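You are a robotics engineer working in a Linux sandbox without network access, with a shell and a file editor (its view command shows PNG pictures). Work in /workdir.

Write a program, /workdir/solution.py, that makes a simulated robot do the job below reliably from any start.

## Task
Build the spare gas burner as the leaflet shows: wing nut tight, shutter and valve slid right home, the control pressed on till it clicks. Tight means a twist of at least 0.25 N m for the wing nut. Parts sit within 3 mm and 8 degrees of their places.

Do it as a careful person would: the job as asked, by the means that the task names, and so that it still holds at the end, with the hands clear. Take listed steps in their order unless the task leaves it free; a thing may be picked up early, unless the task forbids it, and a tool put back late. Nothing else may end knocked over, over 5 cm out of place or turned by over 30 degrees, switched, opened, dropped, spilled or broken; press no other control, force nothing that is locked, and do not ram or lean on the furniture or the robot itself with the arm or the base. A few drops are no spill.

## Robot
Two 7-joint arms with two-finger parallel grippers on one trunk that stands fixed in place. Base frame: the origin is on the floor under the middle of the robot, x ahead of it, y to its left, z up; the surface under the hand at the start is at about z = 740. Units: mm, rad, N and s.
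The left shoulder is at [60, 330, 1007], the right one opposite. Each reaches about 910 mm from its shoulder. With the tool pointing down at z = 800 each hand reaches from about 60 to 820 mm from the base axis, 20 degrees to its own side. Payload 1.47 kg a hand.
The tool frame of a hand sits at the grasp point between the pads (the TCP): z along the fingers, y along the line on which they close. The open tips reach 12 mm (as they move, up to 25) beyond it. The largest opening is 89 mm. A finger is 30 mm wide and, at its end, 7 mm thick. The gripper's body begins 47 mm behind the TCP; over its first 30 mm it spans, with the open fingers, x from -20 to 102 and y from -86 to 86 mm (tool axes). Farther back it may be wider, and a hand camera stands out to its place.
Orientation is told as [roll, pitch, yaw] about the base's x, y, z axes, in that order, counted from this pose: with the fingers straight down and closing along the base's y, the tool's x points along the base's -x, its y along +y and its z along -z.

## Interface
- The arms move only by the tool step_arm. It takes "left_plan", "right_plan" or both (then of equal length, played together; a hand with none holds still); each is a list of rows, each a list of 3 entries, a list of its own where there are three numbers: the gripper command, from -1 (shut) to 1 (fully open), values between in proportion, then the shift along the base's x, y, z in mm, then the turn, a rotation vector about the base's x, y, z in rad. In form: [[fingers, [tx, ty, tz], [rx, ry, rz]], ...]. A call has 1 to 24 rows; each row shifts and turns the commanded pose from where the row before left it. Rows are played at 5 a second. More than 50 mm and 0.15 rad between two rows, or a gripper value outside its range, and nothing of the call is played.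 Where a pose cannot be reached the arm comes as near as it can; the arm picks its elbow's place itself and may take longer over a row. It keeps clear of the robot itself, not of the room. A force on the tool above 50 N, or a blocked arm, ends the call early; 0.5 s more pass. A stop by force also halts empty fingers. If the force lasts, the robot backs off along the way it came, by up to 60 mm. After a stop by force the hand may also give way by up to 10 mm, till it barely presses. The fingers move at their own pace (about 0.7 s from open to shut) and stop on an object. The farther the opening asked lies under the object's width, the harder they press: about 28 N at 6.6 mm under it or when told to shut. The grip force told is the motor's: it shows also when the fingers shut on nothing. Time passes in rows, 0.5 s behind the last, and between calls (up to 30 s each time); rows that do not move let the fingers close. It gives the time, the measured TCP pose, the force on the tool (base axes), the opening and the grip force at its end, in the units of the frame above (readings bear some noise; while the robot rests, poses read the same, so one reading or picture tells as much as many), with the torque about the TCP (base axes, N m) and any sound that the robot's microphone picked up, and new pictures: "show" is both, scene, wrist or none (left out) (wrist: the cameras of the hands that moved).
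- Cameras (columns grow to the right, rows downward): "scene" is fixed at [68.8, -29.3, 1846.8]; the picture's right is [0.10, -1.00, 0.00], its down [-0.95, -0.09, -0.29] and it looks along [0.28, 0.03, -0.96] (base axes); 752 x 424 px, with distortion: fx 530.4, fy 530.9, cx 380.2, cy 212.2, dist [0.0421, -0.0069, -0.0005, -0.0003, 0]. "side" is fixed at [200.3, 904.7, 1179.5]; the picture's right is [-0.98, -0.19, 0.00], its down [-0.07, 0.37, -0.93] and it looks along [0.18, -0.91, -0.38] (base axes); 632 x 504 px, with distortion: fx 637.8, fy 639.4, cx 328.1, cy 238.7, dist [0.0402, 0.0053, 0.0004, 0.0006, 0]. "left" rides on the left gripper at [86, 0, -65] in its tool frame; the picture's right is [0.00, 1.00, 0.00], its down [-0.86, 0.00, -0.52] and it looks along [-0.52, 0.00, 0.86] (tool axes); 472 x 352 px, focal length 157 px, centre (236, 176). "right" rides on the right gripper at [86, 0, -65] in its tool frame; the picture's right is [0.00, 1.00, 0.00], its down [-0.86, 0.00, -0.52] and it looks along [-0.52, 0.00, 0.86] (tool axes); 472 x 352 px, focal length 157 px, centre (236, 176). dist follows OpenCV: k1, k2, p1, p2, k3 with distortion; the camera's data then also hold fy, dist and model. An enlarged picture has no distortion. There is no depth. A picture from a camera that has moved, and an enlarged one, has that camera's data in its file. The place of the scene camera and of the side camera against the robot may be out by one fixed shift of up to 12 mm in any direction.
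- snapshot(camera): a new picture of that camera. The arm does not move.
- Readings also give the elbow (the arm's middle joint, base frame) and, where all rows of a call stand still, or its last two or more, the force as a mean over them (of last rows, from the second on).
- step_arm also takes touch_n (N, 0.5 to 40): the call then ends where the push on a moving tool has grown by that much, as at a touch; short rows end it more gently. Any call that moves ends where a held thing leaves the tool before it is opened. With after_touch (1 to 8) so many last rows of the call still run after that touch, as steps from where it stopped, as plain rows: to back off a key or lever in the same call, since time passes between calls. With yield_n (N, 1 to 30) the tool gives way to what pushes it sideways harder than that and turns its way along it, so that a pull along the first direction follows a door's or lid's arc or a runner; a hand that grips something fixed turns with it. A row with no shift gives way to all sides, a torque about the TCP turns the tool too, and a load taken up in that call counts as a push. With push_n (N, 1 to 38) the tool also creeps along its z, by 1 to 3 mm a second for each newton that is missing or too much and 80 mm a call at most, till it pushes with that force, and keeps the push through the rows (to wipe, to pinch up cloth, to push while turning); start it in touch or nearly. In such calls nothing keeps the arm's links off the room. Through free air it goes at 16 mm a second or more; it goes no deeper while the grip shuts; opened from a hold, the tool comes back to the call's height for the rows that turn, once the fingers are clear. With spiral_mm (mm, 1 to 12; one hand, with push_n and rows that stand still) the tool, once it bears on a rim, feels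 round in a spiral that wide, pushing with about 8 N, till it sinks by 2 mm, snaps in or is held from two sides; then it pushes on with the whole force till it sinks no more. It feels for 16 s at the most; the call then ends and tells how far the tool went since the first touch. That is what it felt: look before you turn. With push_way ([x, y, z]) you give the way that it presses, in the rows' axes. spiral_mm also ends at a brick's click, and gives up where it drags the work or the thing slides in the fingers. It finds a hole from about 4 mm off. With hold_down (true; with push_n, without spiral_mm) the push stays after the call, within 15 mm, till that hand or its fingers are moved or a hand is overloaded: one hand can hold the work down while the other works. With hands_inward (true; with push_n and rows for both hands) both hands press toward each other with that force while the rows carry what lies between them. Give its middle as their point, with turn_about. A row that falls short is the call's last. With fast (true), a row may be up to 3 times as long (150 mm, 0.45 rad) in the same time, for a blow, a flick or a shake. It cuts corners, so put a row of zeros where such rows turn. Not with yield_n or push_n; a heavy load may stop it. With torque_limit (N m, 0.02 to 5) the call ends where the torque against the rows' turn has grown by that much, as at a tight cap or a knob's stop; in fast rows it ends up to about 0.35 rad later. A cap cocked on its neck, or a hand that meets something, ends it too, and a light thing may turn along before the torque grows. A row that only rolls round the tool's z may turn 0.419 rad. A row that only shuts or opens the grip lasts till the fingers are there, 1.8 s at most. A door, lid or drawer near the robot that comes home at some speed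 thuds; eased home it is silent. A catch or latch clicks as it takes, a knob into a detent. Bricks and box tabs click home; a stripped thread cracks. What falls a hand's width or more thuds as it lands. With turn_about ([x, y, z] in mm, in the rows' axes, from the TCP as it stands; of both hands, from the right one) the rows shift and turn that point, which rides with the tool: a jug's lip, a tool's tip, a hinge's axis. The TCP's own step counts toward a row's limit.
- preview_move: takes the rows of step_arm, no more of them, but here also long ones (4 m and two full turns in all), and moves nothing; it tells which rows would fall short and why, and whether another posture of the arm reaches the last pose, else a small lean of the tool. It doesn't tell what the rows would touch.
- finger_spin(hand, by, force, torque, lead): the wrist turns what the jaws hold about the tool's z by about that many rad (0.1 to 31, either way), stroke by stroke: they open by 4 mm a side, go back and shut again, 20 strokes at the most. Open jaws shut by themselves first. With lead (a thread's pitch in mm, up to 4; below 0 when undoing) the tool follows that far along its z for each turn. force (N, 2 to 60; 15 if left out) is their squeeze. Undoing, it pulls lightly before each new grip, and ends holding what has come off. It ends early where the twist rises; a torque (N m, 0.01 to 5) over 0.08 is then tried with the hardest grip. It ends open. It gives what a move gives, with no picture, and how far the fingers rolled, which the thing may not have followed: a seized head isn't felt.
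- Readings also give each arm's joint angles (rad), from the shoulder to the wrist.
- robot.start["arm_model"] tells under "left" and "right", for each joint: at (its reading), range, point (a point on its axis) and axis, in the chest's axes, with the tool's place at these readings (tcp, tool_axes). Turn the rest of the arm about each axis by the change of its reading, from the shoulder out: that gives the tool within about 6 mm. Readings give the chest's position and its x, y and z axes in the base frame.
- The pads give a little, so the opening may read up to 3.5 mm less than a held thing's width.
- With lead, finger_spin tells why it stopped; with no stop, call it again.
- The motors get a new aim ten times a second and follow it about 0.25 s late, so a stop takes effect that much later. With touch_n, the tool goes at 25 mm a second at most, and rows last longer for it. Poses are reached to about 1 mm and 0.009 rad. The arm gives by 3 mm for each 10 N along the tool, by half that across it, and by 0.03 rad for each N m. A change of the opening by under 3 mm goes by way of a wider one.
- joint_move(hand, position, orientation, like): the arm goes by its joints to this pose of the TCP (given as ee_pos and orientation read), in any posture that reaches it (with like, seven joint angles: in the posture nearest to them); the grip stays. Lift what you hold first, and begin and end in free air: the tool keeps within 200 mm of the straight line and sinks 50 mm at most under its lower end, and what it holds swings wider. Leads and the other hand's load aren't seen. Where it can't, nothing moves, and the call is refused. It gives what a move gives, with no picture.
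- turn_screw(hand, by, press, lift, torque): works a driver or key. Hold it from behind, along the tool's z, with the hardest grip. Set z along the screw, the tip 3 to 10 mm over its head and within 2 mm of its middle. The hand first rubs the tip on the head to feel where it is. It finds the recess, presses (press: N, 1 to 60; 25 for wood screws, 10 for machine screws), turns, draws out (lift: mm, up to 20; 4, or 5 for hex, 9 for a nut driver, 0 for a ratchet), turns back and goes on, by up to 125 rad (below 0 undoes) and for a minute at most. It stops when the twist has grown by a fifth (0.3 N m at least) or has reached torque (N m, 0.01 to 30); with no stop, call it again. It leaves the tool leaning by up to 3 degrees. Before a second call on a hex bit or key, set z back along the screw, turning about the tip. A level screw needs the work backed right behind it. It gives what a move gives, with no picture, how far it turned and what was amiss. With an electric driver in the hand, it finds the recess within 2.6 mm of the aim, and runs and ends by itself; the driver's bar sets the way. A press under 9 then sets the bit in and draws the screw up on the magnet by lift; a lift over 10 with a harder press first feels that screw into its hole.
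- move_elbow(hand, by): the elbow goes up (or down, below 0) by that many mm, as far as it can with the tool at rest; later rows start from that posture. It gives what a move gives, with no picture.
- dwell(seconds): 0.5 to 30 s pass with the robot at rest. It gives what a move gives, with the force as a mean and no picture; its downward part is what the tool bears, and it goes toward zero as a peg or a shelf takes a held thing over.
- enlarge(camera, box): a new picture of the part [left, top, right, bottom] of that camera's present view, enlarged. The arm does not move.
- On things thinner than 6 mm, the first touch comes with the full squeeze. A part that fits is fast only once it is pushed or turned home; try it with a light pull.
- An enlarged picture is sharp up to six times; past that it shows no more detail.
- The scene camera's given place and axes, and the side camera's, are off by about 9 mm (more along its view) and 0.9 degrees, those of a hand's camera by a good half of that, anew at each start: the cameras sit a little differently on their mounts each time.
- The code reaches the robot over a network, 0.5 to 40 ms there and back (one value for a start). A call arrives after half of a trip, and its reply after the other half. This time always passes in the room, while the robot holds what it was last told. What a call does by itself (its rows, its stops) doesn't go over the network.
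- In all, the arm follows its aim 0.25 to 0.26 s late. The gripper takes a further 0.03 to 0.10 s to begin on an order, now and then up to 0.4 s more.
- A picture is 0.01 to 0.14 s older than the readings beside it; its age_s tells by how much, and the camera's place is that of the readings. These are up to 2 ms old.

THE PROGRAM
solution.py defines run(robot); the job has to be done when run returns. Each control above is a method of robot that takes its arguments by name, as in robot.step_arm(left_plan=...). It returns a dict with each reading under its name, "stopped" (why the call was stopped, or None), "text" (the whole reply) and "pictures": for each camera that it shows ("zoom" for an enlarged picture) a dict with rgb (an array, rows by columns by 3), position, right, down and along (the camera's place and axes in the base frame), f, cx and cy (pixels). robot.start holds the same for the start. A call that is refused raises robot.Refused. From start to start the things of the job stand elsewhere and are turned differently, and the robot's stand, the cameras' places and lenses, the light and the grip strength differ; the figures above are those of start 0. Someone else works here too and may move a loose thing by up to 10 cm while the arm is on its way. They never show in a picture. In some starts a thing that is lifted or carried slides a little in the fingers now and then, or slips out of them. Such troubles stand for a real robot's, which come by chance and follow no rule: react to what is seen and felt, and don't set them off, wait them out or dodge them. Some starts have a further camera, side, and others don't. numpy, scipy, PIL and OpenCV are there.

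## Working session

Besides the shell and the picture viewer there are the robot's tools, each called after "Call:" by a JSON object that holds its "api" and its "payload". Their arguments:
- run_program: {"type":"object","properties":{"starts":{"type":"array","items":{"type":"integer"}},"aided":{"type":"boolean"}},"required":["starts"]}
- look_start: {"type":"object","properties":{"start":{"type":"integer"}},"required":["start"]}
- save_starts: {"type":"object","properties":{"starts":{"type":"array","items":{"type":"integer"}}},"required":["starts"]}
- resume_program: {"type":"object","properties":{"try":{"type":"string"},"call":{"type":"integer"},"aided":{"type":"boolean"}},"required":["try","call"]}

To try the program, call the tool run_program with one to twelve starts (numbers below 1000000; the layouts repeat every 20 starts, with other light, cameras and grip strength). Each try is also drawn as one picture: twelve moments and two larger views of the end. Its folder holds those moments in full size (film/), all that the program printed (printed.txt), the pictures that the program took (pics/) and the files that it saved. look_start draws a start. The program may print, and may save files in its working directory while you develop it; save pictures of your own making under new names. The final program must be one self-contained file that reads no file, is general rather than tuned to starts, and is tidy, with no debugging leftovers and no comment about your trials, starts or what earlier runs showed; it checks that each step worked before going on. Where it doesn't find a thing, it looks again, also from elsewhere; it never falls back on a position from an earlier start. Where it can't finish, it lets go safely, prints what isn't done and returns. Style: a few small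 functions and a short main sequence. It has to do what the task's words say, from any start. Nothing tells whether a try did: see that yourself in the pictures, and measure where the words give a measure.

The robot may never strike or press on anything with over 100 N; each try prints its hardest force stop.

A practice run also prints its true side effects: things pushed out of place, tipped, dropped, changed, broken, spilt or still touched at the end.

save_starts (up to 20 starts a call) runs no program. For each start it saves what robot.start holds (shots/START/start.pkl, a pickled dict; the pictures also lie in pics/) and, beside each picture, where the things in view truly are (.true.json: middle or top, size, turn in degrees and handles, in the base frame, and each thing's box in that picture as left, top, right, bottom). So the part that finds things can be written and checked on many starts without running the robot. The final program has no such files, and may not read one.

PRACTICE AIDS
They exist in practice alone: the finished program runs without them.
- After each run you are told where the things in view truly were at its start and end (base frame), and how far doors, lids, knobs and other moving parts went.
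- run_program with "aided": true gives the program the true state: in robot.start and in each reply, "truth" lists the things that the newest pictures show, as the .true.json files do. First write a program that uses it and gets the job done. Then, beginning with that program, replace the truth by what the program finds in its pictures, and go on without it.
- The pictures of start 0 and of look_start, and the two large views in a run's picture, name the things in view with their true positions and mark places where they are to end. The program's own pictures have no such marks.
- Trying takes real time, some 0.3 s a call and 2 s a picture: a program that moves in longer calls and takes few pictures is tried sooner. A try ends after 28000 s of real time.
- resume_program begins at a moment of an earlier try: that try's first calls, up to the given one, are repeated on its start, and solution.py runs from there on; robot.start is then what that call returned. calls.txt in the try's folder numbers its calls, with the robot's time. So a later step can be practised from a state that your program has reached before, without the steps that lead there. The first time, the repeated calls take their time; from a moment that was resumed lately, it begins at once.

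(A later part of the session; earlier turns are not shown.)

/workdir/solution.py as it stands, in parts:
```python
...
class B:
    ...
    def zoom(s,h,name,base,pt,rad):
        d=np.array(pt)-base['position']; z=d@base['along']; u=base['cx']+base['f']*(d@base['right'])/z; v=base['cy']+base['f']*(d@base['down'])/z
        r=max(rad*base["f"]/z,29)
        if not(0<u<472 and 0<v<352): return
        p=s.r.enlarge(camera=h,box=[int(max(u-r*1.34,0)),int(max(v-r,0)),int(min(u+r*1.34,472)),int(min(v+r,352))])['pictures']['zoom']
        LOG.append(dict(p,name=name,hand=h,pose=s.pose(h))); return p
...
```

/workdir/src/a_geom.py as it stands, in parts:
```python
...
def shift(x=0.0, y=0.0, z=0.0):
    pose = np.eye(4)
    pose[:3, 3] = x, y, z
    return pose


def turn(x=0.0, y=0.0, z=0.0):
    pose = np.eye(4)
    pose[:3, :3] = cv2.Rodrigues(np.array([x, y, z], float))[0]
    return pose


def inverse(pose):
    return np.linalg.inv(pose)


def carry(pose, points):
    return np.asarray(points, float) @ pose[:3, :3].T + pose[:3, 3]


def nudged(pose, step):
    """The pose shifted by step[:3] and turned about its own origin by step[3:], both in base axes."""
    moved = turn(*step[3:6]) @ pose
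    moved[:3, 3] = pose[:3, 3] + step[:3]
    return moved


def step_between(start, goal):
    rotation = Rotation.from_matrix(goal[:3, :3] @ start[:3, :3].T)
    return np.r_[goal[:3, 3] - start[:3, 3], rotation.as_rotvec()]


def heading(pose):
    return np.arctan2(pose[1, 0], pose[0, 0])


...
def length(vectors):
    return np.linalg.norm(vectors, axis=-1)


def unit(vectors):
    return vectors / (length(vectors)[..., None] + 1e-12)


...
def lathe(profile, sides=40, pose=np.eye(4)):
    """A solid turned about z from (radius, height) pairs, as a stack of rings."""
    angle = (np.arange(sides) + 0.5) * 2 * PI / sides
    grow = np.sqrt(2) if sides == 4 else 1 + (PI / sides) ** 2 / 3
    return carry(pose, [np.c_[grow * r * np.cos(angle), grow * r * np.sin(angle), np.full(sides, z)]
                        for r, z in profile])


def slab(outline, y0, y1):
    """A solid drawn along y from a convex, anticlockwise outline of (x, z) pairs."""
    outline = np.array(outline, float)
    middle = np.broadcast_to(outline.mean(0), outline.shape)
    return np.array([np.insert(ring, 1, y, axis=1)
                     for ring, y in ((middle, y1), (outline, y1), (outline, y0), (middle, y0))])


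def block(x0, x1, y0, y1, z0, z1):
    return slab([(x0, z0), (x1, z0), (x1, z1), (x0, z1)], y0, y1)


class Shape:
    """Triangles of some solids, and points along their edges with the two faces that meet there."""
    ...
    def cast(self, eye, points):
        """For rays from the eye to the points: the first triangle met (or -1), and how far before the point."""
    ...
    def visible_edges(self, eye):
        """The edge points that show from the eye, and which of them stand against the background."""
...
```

View /workdir/pics/a.png

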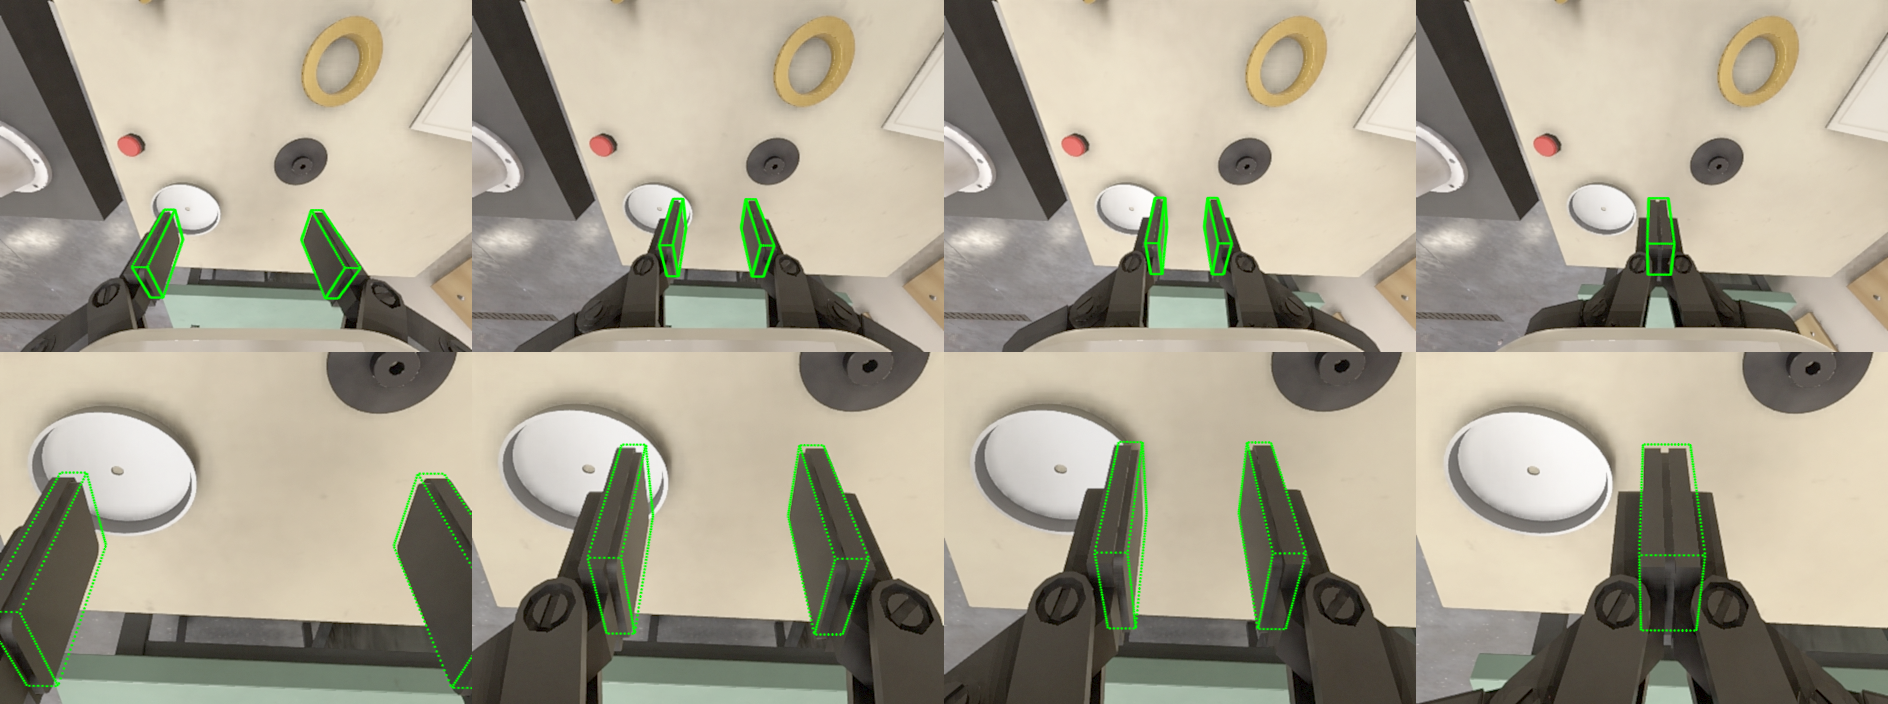

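```bash
cd /workdir; cat > src/b_parts.py <<'E'


# ---------------------------------------------------------------- the parts

ALONG_X = turn(y=PI / 2)
SOCKETS = [turn(z=PI / 4 + k * PI / 2) @ shift(112) for k in range(4)]
HOLDER_SLOTS = [shift(0, y, 6.2) @ turn(y=-0.03) for y in (-66, -22, 22, 66)]


def stand_solids():
    solids = [block(-89.7, 195.2, -21.8, 21.8, 36, 40), block(-21.9, 21.9, -89.7, 89.7, 36, 40),
              lathe([(0, 40), (3.9, 40), (3.9, 113.4), (3, 116.3), (0, 116.3)], 16),
              block(131.5, 135, -12, 12, 40, 47.6)]
    for k, socket in enumerate(SOCKETS):
        solids += [carry(turn(z=k * PI / 2), block(72.8, 89.7, -80, 80, 22.8, 40)),
                   lathe([(0, 3), (10.2, 3), (10.2, 69.4), (7.2, 69.4), (7.2, 40), (0, 40)], 4, socket),
                   lathe([(0, 0), (13.8, 0), (13.8, 3), (0, 3)], 14, socket)]
    for side in (1, -1):
        solids += [block(135.2, 195.2, 14.8 * side - 2.1, 14.8 * side + 2.1, 40, 47.7),
                   block(91.4, 105.2, 10.8 * side - 2.1, 10.8 * side + 2.1, 40, 49.8)]
    return solids


def shield_solids():
    angle = np.radians(np.r_[np.linspace(13.2, 346.8, 46), 346.81, 360, 373.19])
    low, top = np.r_[np.zeros(46), np.full(3, 45.6)], np.full(49, 59.8)
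    return [np.array([np.c_[r * np.cos(angle), r * np.sin(angle), z]
                      for r, z in ((72.3, low), (75.2, low), (75.2, top), (72.3, top))])]


def holder_solids():
    return [block(-55, 15, -85, 85, 0, 6)] + [
        lathe([(7, 6), (11, 6), (11, 40), (7, 40)], 4, shift(0, slot[1, 3])) for slot in HOLDER_SLOTS]


WING = slab([(6.8, 3), (14.2, 3.5), (19.5, 12.1), (17.6, 19), (12.5, 18.7), (6.8, 10.3)], -1.8, 1.8)
SOLIDS = {
    "stand": stand_solids(),
    "drip pan": [lathe([(5, 0), (57, 0), (62.4, 13.7), (59.2, 13.7), (56.7, 2.6), (5, 2.6)], 48)],
    "casting": [lathe([(4.9, 13.5), (38, 13.5), (38, 38.9), (32, 38.9), (32, 16.9), (4.9, 16.9)]),
                lathe([(0, 36), (10.5, 36), (10.5, 104.8), (15, 109.6), (15, 113.4), (11.9, 113.4),
                       (11.9, 134.7), (0, 134.7)], 24, shift(z=26.7) @ ALONG_X),
                block(92.7, 104.3, -7.2, 7.2, 0, 17)],
    "flame ring": [lathe([(27.3, 0), (31, 0), (31, 5.7), (39.7, 5.7), (39.7, 17.3), (27.3, 17.3)])],
    "cap": [lathe([(4.9, 0), (41.2, 0), (41.2, 3), (14.1, 3.9), (14.1, 12.9), (4.9, 12.9)])],
    "wing nut": [lathe([(4.6, 0), (8.1, 0), (8.1, 10.4), (4.6, 10.4)], 24), WING, carry(turn(z=PI), WING)],
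    "wind shield": shield_solids(),
    "shutter": [lathe([(13.6, -9.9), (16, -9.9), (16, 9.9), (13.6, 9.9)], 32, ALONG_X)],
    "shutter rest": [block(-20, 20, -20, 20, 0, 4), block(-20, 20, 11.5, 20, 4, 9.2), block(-20, 20, -20, -11.5, 4, 9.2)],
    "valve": [block(-14.8, 14.8, -11.6, 11.6, 0, 41.6),
              lathe([(0, 41.6), (8, 41.6), (8, 47.7), (3.4, 47.7), (3.4, 58.8), (0, 58.8)], 20),
              lathe([(0, -31), (2.9, -31), (4.9, -29.2), (4.9, -14.8), (0, -14.8)], 16, shift(z=29.7) @ ALONG_X),
              lathe([(0, 14.8), (6.6, 14.8), (6.6, 29.5), (0, 29.5)], 16, shift(z=29.7) @ ALONG_X)],
    "control": [lathe([(0, 0), (15.6, 0), (15.6, 11.5), (15, 11.5), (15, 15.7), (12.8, 17.7), (0, 17.7)], 32)],
    "pot support": [block(-5.9, 5.9, -5.9, 5.9, 0, 73.6),
                    slab([(-57.6, 84.3), (-5.9, 73.6), (5.9, 73.6), (5.9, 93), (-57.6, 93)], -5.9, 5.9)],
    "holder": holder_solids(),
}
SHUTTER_ON_REST = shift(z=21.5)
SOLIDS["shutter on rest"] = SOLIDS["shutter rest"] + [carry(SHUTTER_ON_REST, s) for s in SOLIDS["shutter"]]
SOLIDS["full holder"] = SOLIDS["holder"] + [carry(slot, s) for slot in HOLDER_SLOTS for s in SOLIDS["pot support"]]


def tip_reach(opening):
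    """How far the finger tips reach beyond the TCP: they swing on links of 55 mm."""
    return np.sqrt(55 ** 2 - (opening / 2 - 9) ** 2) - 30


def hand_boxes(opening):
    """Pads, knuckles, links and body of the gripper as (x0, x1, y0, y1, z0, z1) in the tool frame."""
    tip, half = tip_reach(opening), opening / 2
    finger = [(-15, 15, half, half + 7, tip - 37, tip), (-15, 15, half + 2, half + 18, tip - 50, tip - 31),
              (-18, 18, min(half + 2, 20), max(half + 32, 58), -47, tip - 50)]
    return finger + [(x0, x1, -y1, -y0, z0, z1) for x0, x1, y0, y1, z0, z1 in finger] + [
        (-40, 40, -70, 70, -150, -47), (40, 104, -25, 25, -150, -47)]
E
cat > src/c_vision.py <<'E'


# ---------------------------------------------------------------- seeing

ON_BENCH = np.array([30, 30, 1e-3, 1e-5, 1e-5, 0.5])
COLOURS = {
    "bench": lambda red, blue, light: (abs(red) < 0.12) & (abs(blue) < 0.13) & (light > -0.85),
    "dark": lambda red, blue, light: (light < -0.9) & (red < 0.3) | (light < 0) & (blue > 0.12) & (red < 0.1),
    "steel": lambda red, blue, light: (blue > 0.07) & (red < 0.1) & (light > -1.1),
    "brass": lambda red, blue, light: (blue < -0.13) & (red < 0.35) | (light > 0.15) & (blue < 0.1),
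    "wood": lambda red, blue, light: (red > 0.12) & (red < 0.6) & (blue < -0.05),
    "red": lambda red, blue, light: (red > 0.3) & (blue > -0.15),
}


def sample(image, pixels):
    return cv2.remap(image, pixels.astype(np.float32), None, cv2.INTER_LINEAR, borderMode=cv2.BORDER_REPLICATE)


class View:
    """A picture of a hand camera, with the pose of the hand that took it."""

    def __init__(self, picture, arm):
        self.arm, self.tool = arm, arm.pose
        self.fingers = Shape([block(*box) for box in hand_boxes(arm.opening)[:-1]], 1000)
        self.image = cv2.GaussianBlur(np.asarray(picture["rgb"], np.float32), (0, 0), 0.9)
        self.grain = max(3.0 * np.median(length(self.image[::4, 2:] - self.image[::4, :-2])) / 2, 1.5)
        self.f, self.centre = picture["f"], np.array([picture["cx"], picture["cy"]]) - 0.5
        self.stated = shift(*picture["position"])
        self.stated[:3, :3] = Rotation.from_matrix(np.c_[picture["right"], picture["down"], picture["along"]]).as_matrix()

    @property
    def camera(self):
        return self.stated @ self.arm.mount

    def project(self, points):
        local = carry(inverse(self.camera), points)
        return local[..., :2] / np.maximum(local[..., 2:], 1) * self.f + self.centre

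    def shows(self, points, others=()):
        """Which points are in the picture and hidden neither by the fingers nor by the other things."""
        pixels = self.project(points)
        shown = np.all((pixels > 3) & (pixels < np.array(self.image.shape[1::-1]) - 4), 1)
        for shape, pose in [(self.fingers, self.tool), *others]:
            back = inverse(pose)
            shown[shown] = shape.cast(carry(back, self.camera[:3, 3]), carry(back, points[shown]))[1] < 1.5
        return shown

    def match(self, shape, pose, others, spread):
        """Seeks the picture's edges across the shape's, some `spread` mm to each side.

        Gives the edge points, the way across each, how far off the seen edge is (mm) and how clear it is (0 to 1).
        """
        camera = self.camera
        chosen = shape.visible_edges(carry(inverse(pose), camera[:3, 3]))[0]
        chosen = chosen[self.shows(carry(pose, shape.points[chosen]), others)]
        points = carry(pose, shape.points[chosen])
        if not len(points):
            return points, points, np.zeros(0), np.zeros(0)
        pixels, local = self.project(points), carry(inverse(camera), points)
        along = unit(self.project(points + 0.1 * shape.tangents[chosen] @ pose[:3, :3].T) - pixels)
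        across, scale = along[:, ::-1] * [1, -1], self.f / local[:, 2]
        width = np.maximum(spread * scale, 1.2)[:, None]
        steps = np.arange(-int(2.5 * width.max()) - 3, int(2.5 * width.max()) + 4)
        lines = [sample(self.image, (pixels + k * along)[:, None] + steps[:, None] * across[:, None]) for k in (-2, 0, 2)]
        slope = length(sum(lines)[:, 2:] - sum(lines)[:, :-2]) / 6
        before, here, after, steps = slope[:, :-2], slope[:, 1:-1], slope[:, 2:], steps[2:-2]
        square = length(lines[2] - lines[0])[:, 2:-2] / 4 < 0.4 * here
        merit = ((here >= before) & (here > after) & (here > self.grain) & square) * here ** 0.4
        merit = merit * np.exp(-0.5 * (steps / width) ** 2)
        best = np.arange(len(points)), merit.argmax(1)
        before, here, after = before[best], here[best], after[best]
        miss = steps[best[1]] + np.clip(0.5 * (before - after) / (before - 2 * here + after - 1e-6), -0.5, 0.5)
        ways = np.c_[across, -np.sum(across * local[:, :2], 1) / local[:, 2]] @ camera[:3, :3].T
        return points, ways, miss / scale, (merit[best] > 0) * np.minimum(here / (4 * self.grain), 1)

    def from_above(self, low, high, height, cell):
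        """The picture laid on the level plane at that height, and which cells of it are in view."""
        x, y = np.meshgrid(np.arange(low[0], high[0], cell), np.arange(low[1], high[1], cell))
        points = np.dstack([x, y, np.full_like(x, height)])
        pixels = self.project(points)
        blur = 0.4 * cell * self.f / (self.camera[2, 3] - height)
        free = np.ones(self.image.shape[:2], np.float32)
        for triangle in self.project(carry(self.tool, self.fingers.triangles)):
            cv2.fillConvexPoly(free, np.clip(triangle, -9999, 9999).astype(np.int32), 0)
        free[[0, -1]] = free[:, [0, -1]] = 0
        return sample(cv2.GaussianBlur(self.image, (0, 0), blur), pixels), sample(free, pixels) > 0.99

    def tints(self, image):
        """Redness, blueness and lightness against the bench's colour."""
        red, green, blue = np.moveaxis(np.log((image + 6) / (self.arm.bench_colour + 6)), -1, 0)
        return red - green, blue - green, green


def trust(miss, clarity, spread):
    return 4 * clarity / (1 + (miss / (0.6 * spread)) ** 2)


def levers(frame, points, ways):
    """How each edge point moves across its edge for a shift along, and a turn about, the frame's axes."""
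    return np.c_[ways @ frame[:3, :3], np.cross(points - frame[:3, 3], ways) @ frame[:3, :3]]


def fit(shape, pose, views, others=(), slack=ON_BENCH, frame=None, spread=3.0):
    """Draws the shape onto the pictures' edges; slack is how far it may shift and turn in the frame's axes.

    Gives the pose and the share of its edges that the pictures bear out.
    """
    frame = shift(*pose[:3, 3]) if frame is None else frame
    in_frame, total = inverse(frame) @ pose, np.zeros(6)
    for spread in np.geomspace(spread, 0.6, 4 + int(spread * 1.3)):
        points, ways, miss, clarity = map(np.concatenate, zip(*[v.match(shape, pose, others, spread) for v in views]))
        if len(points) < 20:
            return pose, 0.0
        rows, step = levers(frame, points, ways), np.zeros(6)
        for _ in range(3):
            weighted = rows.T * trust(miss - rows @ step, clarity, spread)
            step = np.linalg.solve(weighted @ rows + np.diag(slack ** -2.0), weighted @ miss - total / slack ** 2)
        total += step
        pose = frame @ nudged(np.eye(4), total) @ in_frame
    return pose, np.mean((clarity > 0) & (np.abs(miss - rows @ step) < 0.6))


def edge_maps(image, grain):
    """For eight directions, how well an edge of that direction shows at or next to each cell."""
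    dx, dy = (cv2.Sobel(image, cv2.CV_32F, *order, scale=1 / 8) for order in ((1, 0), (0, 1)))
    double = np.sum((dx + 1j * dy) ** 2, 2)
    clarity = np.clip((np.sqrt(np.abs(double)) - 0.7 * grain) / 9, 0, 1)
    maps = [clarity * np.maximum(-np.cos(np.angle(double) - k * PI / 4), 0) ** 2 for k in range(8)]
    return np.array([0.7 * cv2.dilate(m, np.ones((3, 3))) + 0.3 * m for m in maps], np.float32)


def template(shape, pose, eye, height):
    """Where the shape's edges, its inside and the bench round it fall on a level plane, seen from the eye."""
    def flat(points):
        rays = carry(pose, points) - eye
        return eye[:2] + rays[:, :2] * (height - eye[2]) / rays[:, 2:]

    local_eye = carry(inverse(pose), eye)
    chosen, outline = shape.visible_edges(local_eye)
    points, tangents = shape.points[chosen], shape.tangents[chosen]
    along = flat(points + 0.1 * tangents) - flat(points)
    direction = np.round(np.arctan2(along[:, 1], along[:, 0]) * 8 / PI).astype(int) % 8
    aside = unit(np.cross(tangents, points - local_eye))[outline]
    near, far = (np.r_[points[outline] + k * aside, points[outline] - k * aside] for k in shape.radius * np.array([0.05, 0.14]))
    return (flat(points), direction, flat(near[shape.cast(local_eye, near)[0] >= 0]),
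            flat(far[shape.cast(local_eye, far)[0] < 0]))


def search(shape, colours, rest, headings, view, low, high):
    """Tries the shape, lying as `rest`, all over an area. Gives (merit, pose) of the best try in each patch."""
    cell, height, eye = max(shape.radius / 20, 1.2), carry(rest, shape.middle)[2], view.camera[:3, 3]
    half = int(np.ceil(max(30, 0.3 * shape.radius) / cell))
    margin = 2 * shape.radius + 2 * half * cell
    origin = np.array(low) - margin
    image, shown = view.from_above(origin, np.array(high) + margin, height, cell)
    tints = view.tints(image)
    own = (np.any([COLOURS[colour](*tints) for colour in colours], 0) & shown).astype(np.float32)
    layers = np.concatenate([edge_maps(image, view.grain), [own, COLOURS["bench"](*tints)]]) * shown
    window = np.lib.stride_tricks.sliding_window_view(layers, (2 * half + 1,) * 2, (1, 2))

    def mean_at(layer, points):
        x, y = np.clip(np.round((points - origin) / cell).astype(int) - half, 0, np.array(window.shape[2:0:-1]) - 1).T
        return window[layer, y, x].sum(0) / max(len(x), 1)

    size = int(shape.radius / cell)
    promise = cv2.blur(own, (int(1.5 * size),) * 2) * np.minimum(cv2.blur(layers[9], (4 * size,) * 2), 0.5)
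    promise = cv2.dilate(promise, np.ones((2 * half + 1,) * 2))
    found = []
    for x, y in itertools.product(*[np.arange(a + half * cell, b + half * cell, 2 * half * cell) for a, b in zip(low, high)]):
        column, row = ((np.array([x, y]) - origin) / cell).astype(int)
        if promise[row, column] < 0.05 or length(eye[:2] - (x, y)) > 1.3 * (eye[2] - height):
            continue
        tries = []
        for angle in headings:
            pose = turn(z=angle) @ rest
            pose[:2, 3] += (x, y) - carry(pose, shape.middle)[:2]
            edge, direction, inside, around = template(shape, pose, eye, height)
            merit = 0.6 * mean_at(direction, edge) + 0.2 * mean_at(8, inside) + 0.2 * mean_at(9, around)
            row, column = np.unravel_index(merit.argmax(), merit.shape)
            tries.append((merit.max(), shift((column - half) * cell, (row - half) * cell) @ pose))
        found.append(max(tries, key=lambda t: t[0]))
    return found
E
cat > src/d_arm.py <<'E'


# ---------------------------------------------------------------- the arms

DOWN = turn(y=PI)
BENCH = 740.0
OPEN = 89.0
STILL = np.zeros(6)


class Arm:
    """One arm with its gripper and camera."""

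    def __init__(self, robot, readings, name):
        self.robot, self.readings, self.name = robot, readings, name
        self.side = 1 if name == "left" else -1
        self.shoulder = np.add(robot.start["chest position"], (60, 330 * self.side, 0))
        self.mount, self.bench_colour, self.asked = np.eye(4), None, OPEN

    @property
    def pose(self):
        pose = shift(*self.readings[self.name + "_ee_pos"])
        pose[:3, :3] = Rotation.from_euler("xyz", self.readings[self.name + "_orientation"]).as_matrix()
        return pose @ DOWN

    @property
    def opening(self):
        return self.readings[self.name + "_width"]

    def play(self, steps, opening=None, **options):
        """Plays the steps (shift and turn) as rows. Gives the last reply."""
        self.asked = self.asked if opening is None else opening
        grip = float(np.clip(2 * self.asked / OPEN - 1, -1, 1))
        rows = [[grip, [float(v) for v in step[:3]], [float(v) for v in step[3:]]] for step in steps]
        for first in range(0, len(rows), 24):
            reply = self.robot.step_arm(**{self.name + "_plan": rows[first:first + 24]}, **options)
            self.readings.update(reply)
            if reply["stopped"]:
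                break
        return reply

    def bearing(self, pose):
        """The direction and distance of the flange from the shoulder."""
        x, y = (carry(pose, (0, 0, -247)) - self.shoulder)[:2]
        return np.arctan2(y, x), np.hypot(x, y)

    def twist(self, pose):
        """The last joint's angle, 0 to 2 pi: its stops lie where the camera faces the shoulder."""
        return self.side * (heading(pose @ DOWN) - self.bearing(pose)[0]) % (2 * PI)

    def steps_between(self, start, goal):
        """Rows along a straight line; the hand turns the way round that keeps off the last joint's stops."""
        yaws = [self.bearing(p)[0] + self.side * self.twist(p) for p in (start, goal)]
        leans = [step_between(DOWN, turn(z=-yaw) @ p)[3:] for yaw, p in zip(yaws, (start, goal))]
        travel = goal[:3, 3] - start[:3, 3]
        count = int(max(length(travel) / 40, (abs(yaws[1] - yaws[0]) + length(leans[1] - leans[0])) / 0.14)) + 1
        poses = [shift(*start[:3, 3] + s * travel) @ turn(z=yaws[0] + s * (yaws[1] - yaws[0]))
                 @ turn(*leans[0] + s * (leans[1] - leans[0])) @ DOWN for s in np.linspace(0, 1, count + 1)]
        return [step_between(a, b) for a, b in itertools.pairwise(poses)]

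    def move(self, *goals, opening=None):
        poses = [self.pose, *goals]
        return self.play([s for a, b in itertools.pairwise(poses) for s in self.steps_between(a, b)] + [STILL], opening)

    def enlarged(self, box):
        return self.robot.enlarge(camera=self.name, box=[int(v) for v in box])["pictures"]["zoom"]

    def panorama(self):
        """The camera's whole view, put together from four enlarged pictures."""
        whole = self.robot.start["pictures"][self.name]
        rows, columns = whole["rgb"].shape[:2]
        image = np.zeros((2 * rows, 2 * columns, 3), np.uint8)
        for left, top in itertools.product((0, columns // 2), (0, rows // 2)):
            tile = self.enlarged((left, top, left + columns // 2, top + rows // 2))
            scale = 2 * whole["f"] / tile["f"]
            place = [[scale, 0, 2 * whole["cx"] - 0.5 - scale * (tile["cx"] - 0.5)],
                     [0, scale, 2 * whole["cy"] - 0.5 - scale * (tile["cy"] - 0.5)]]
            warped = cv2.warpAffine(tile["rgb"], np.array(place), (2 * columns, 2 * rows), borderMode=cv2.BORDER_REPLICATE)
            quarter = np.s_[2 * top:2 * top + rows, 2 * left:2 * left + columns]
            image[quarter] = warped[quarter]
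        return View(dict(tile, rgb=image, f=2 * whole["f"], cx=2 * whole["cx"], cy=2 * whole["cy"]), self)
E
cat > dev_log.py <<'E'

import pickle, time
LOG=[]
_vi=View.__init__
def _vinit(self,picture,arm):
    _vi(self,picture,arm)
    p=dict(picture);p['rgb']=cv2.imencode('.png',np.asarray(p['rgb']))[1]
    self.no=len(LOG);LOG.append(dict(picture=p,name=arm.name,pose=arm.pose,opening=arm.opening))
View.__init__=_vinit
np.set_printoptions(suppress=True,linewidth=170,precision=3)
E
cat src/[abcd]_*.py dev_log.py > solution.py; cat >> solution.py <<'E'
def run(robot):
    rd=dict(robot.start);arms=[Arm(robot,rd,n) for n in('left','right')]
    park=lambda a:shift(350,560*a.side,1020)@turn(z=a.side*1.9)@DOWN
    for a in arms:
        a.play([np.r_[0,0,0,0,0,a.side*.4]]*3);a.move(park(a));print(rd[a.name+'_joint angles'],a.twist(a.pose)-PI)
    for a in arms:
        for y in(320,100,-120):
            r=a.move(shift(480,(y+86)*a.side,1025)@turn(z=a.side*PI/2)@DOWN);print(r['stopped'],a.pose[:3,3],rd[a.name+'_joint angles'],a.twist(a.pose)-PI);a.panorama()
        a.move(park(a))
    pickle.dump(LOG,open('log.pkl','wb'))
E
```

```text
(no output)
```

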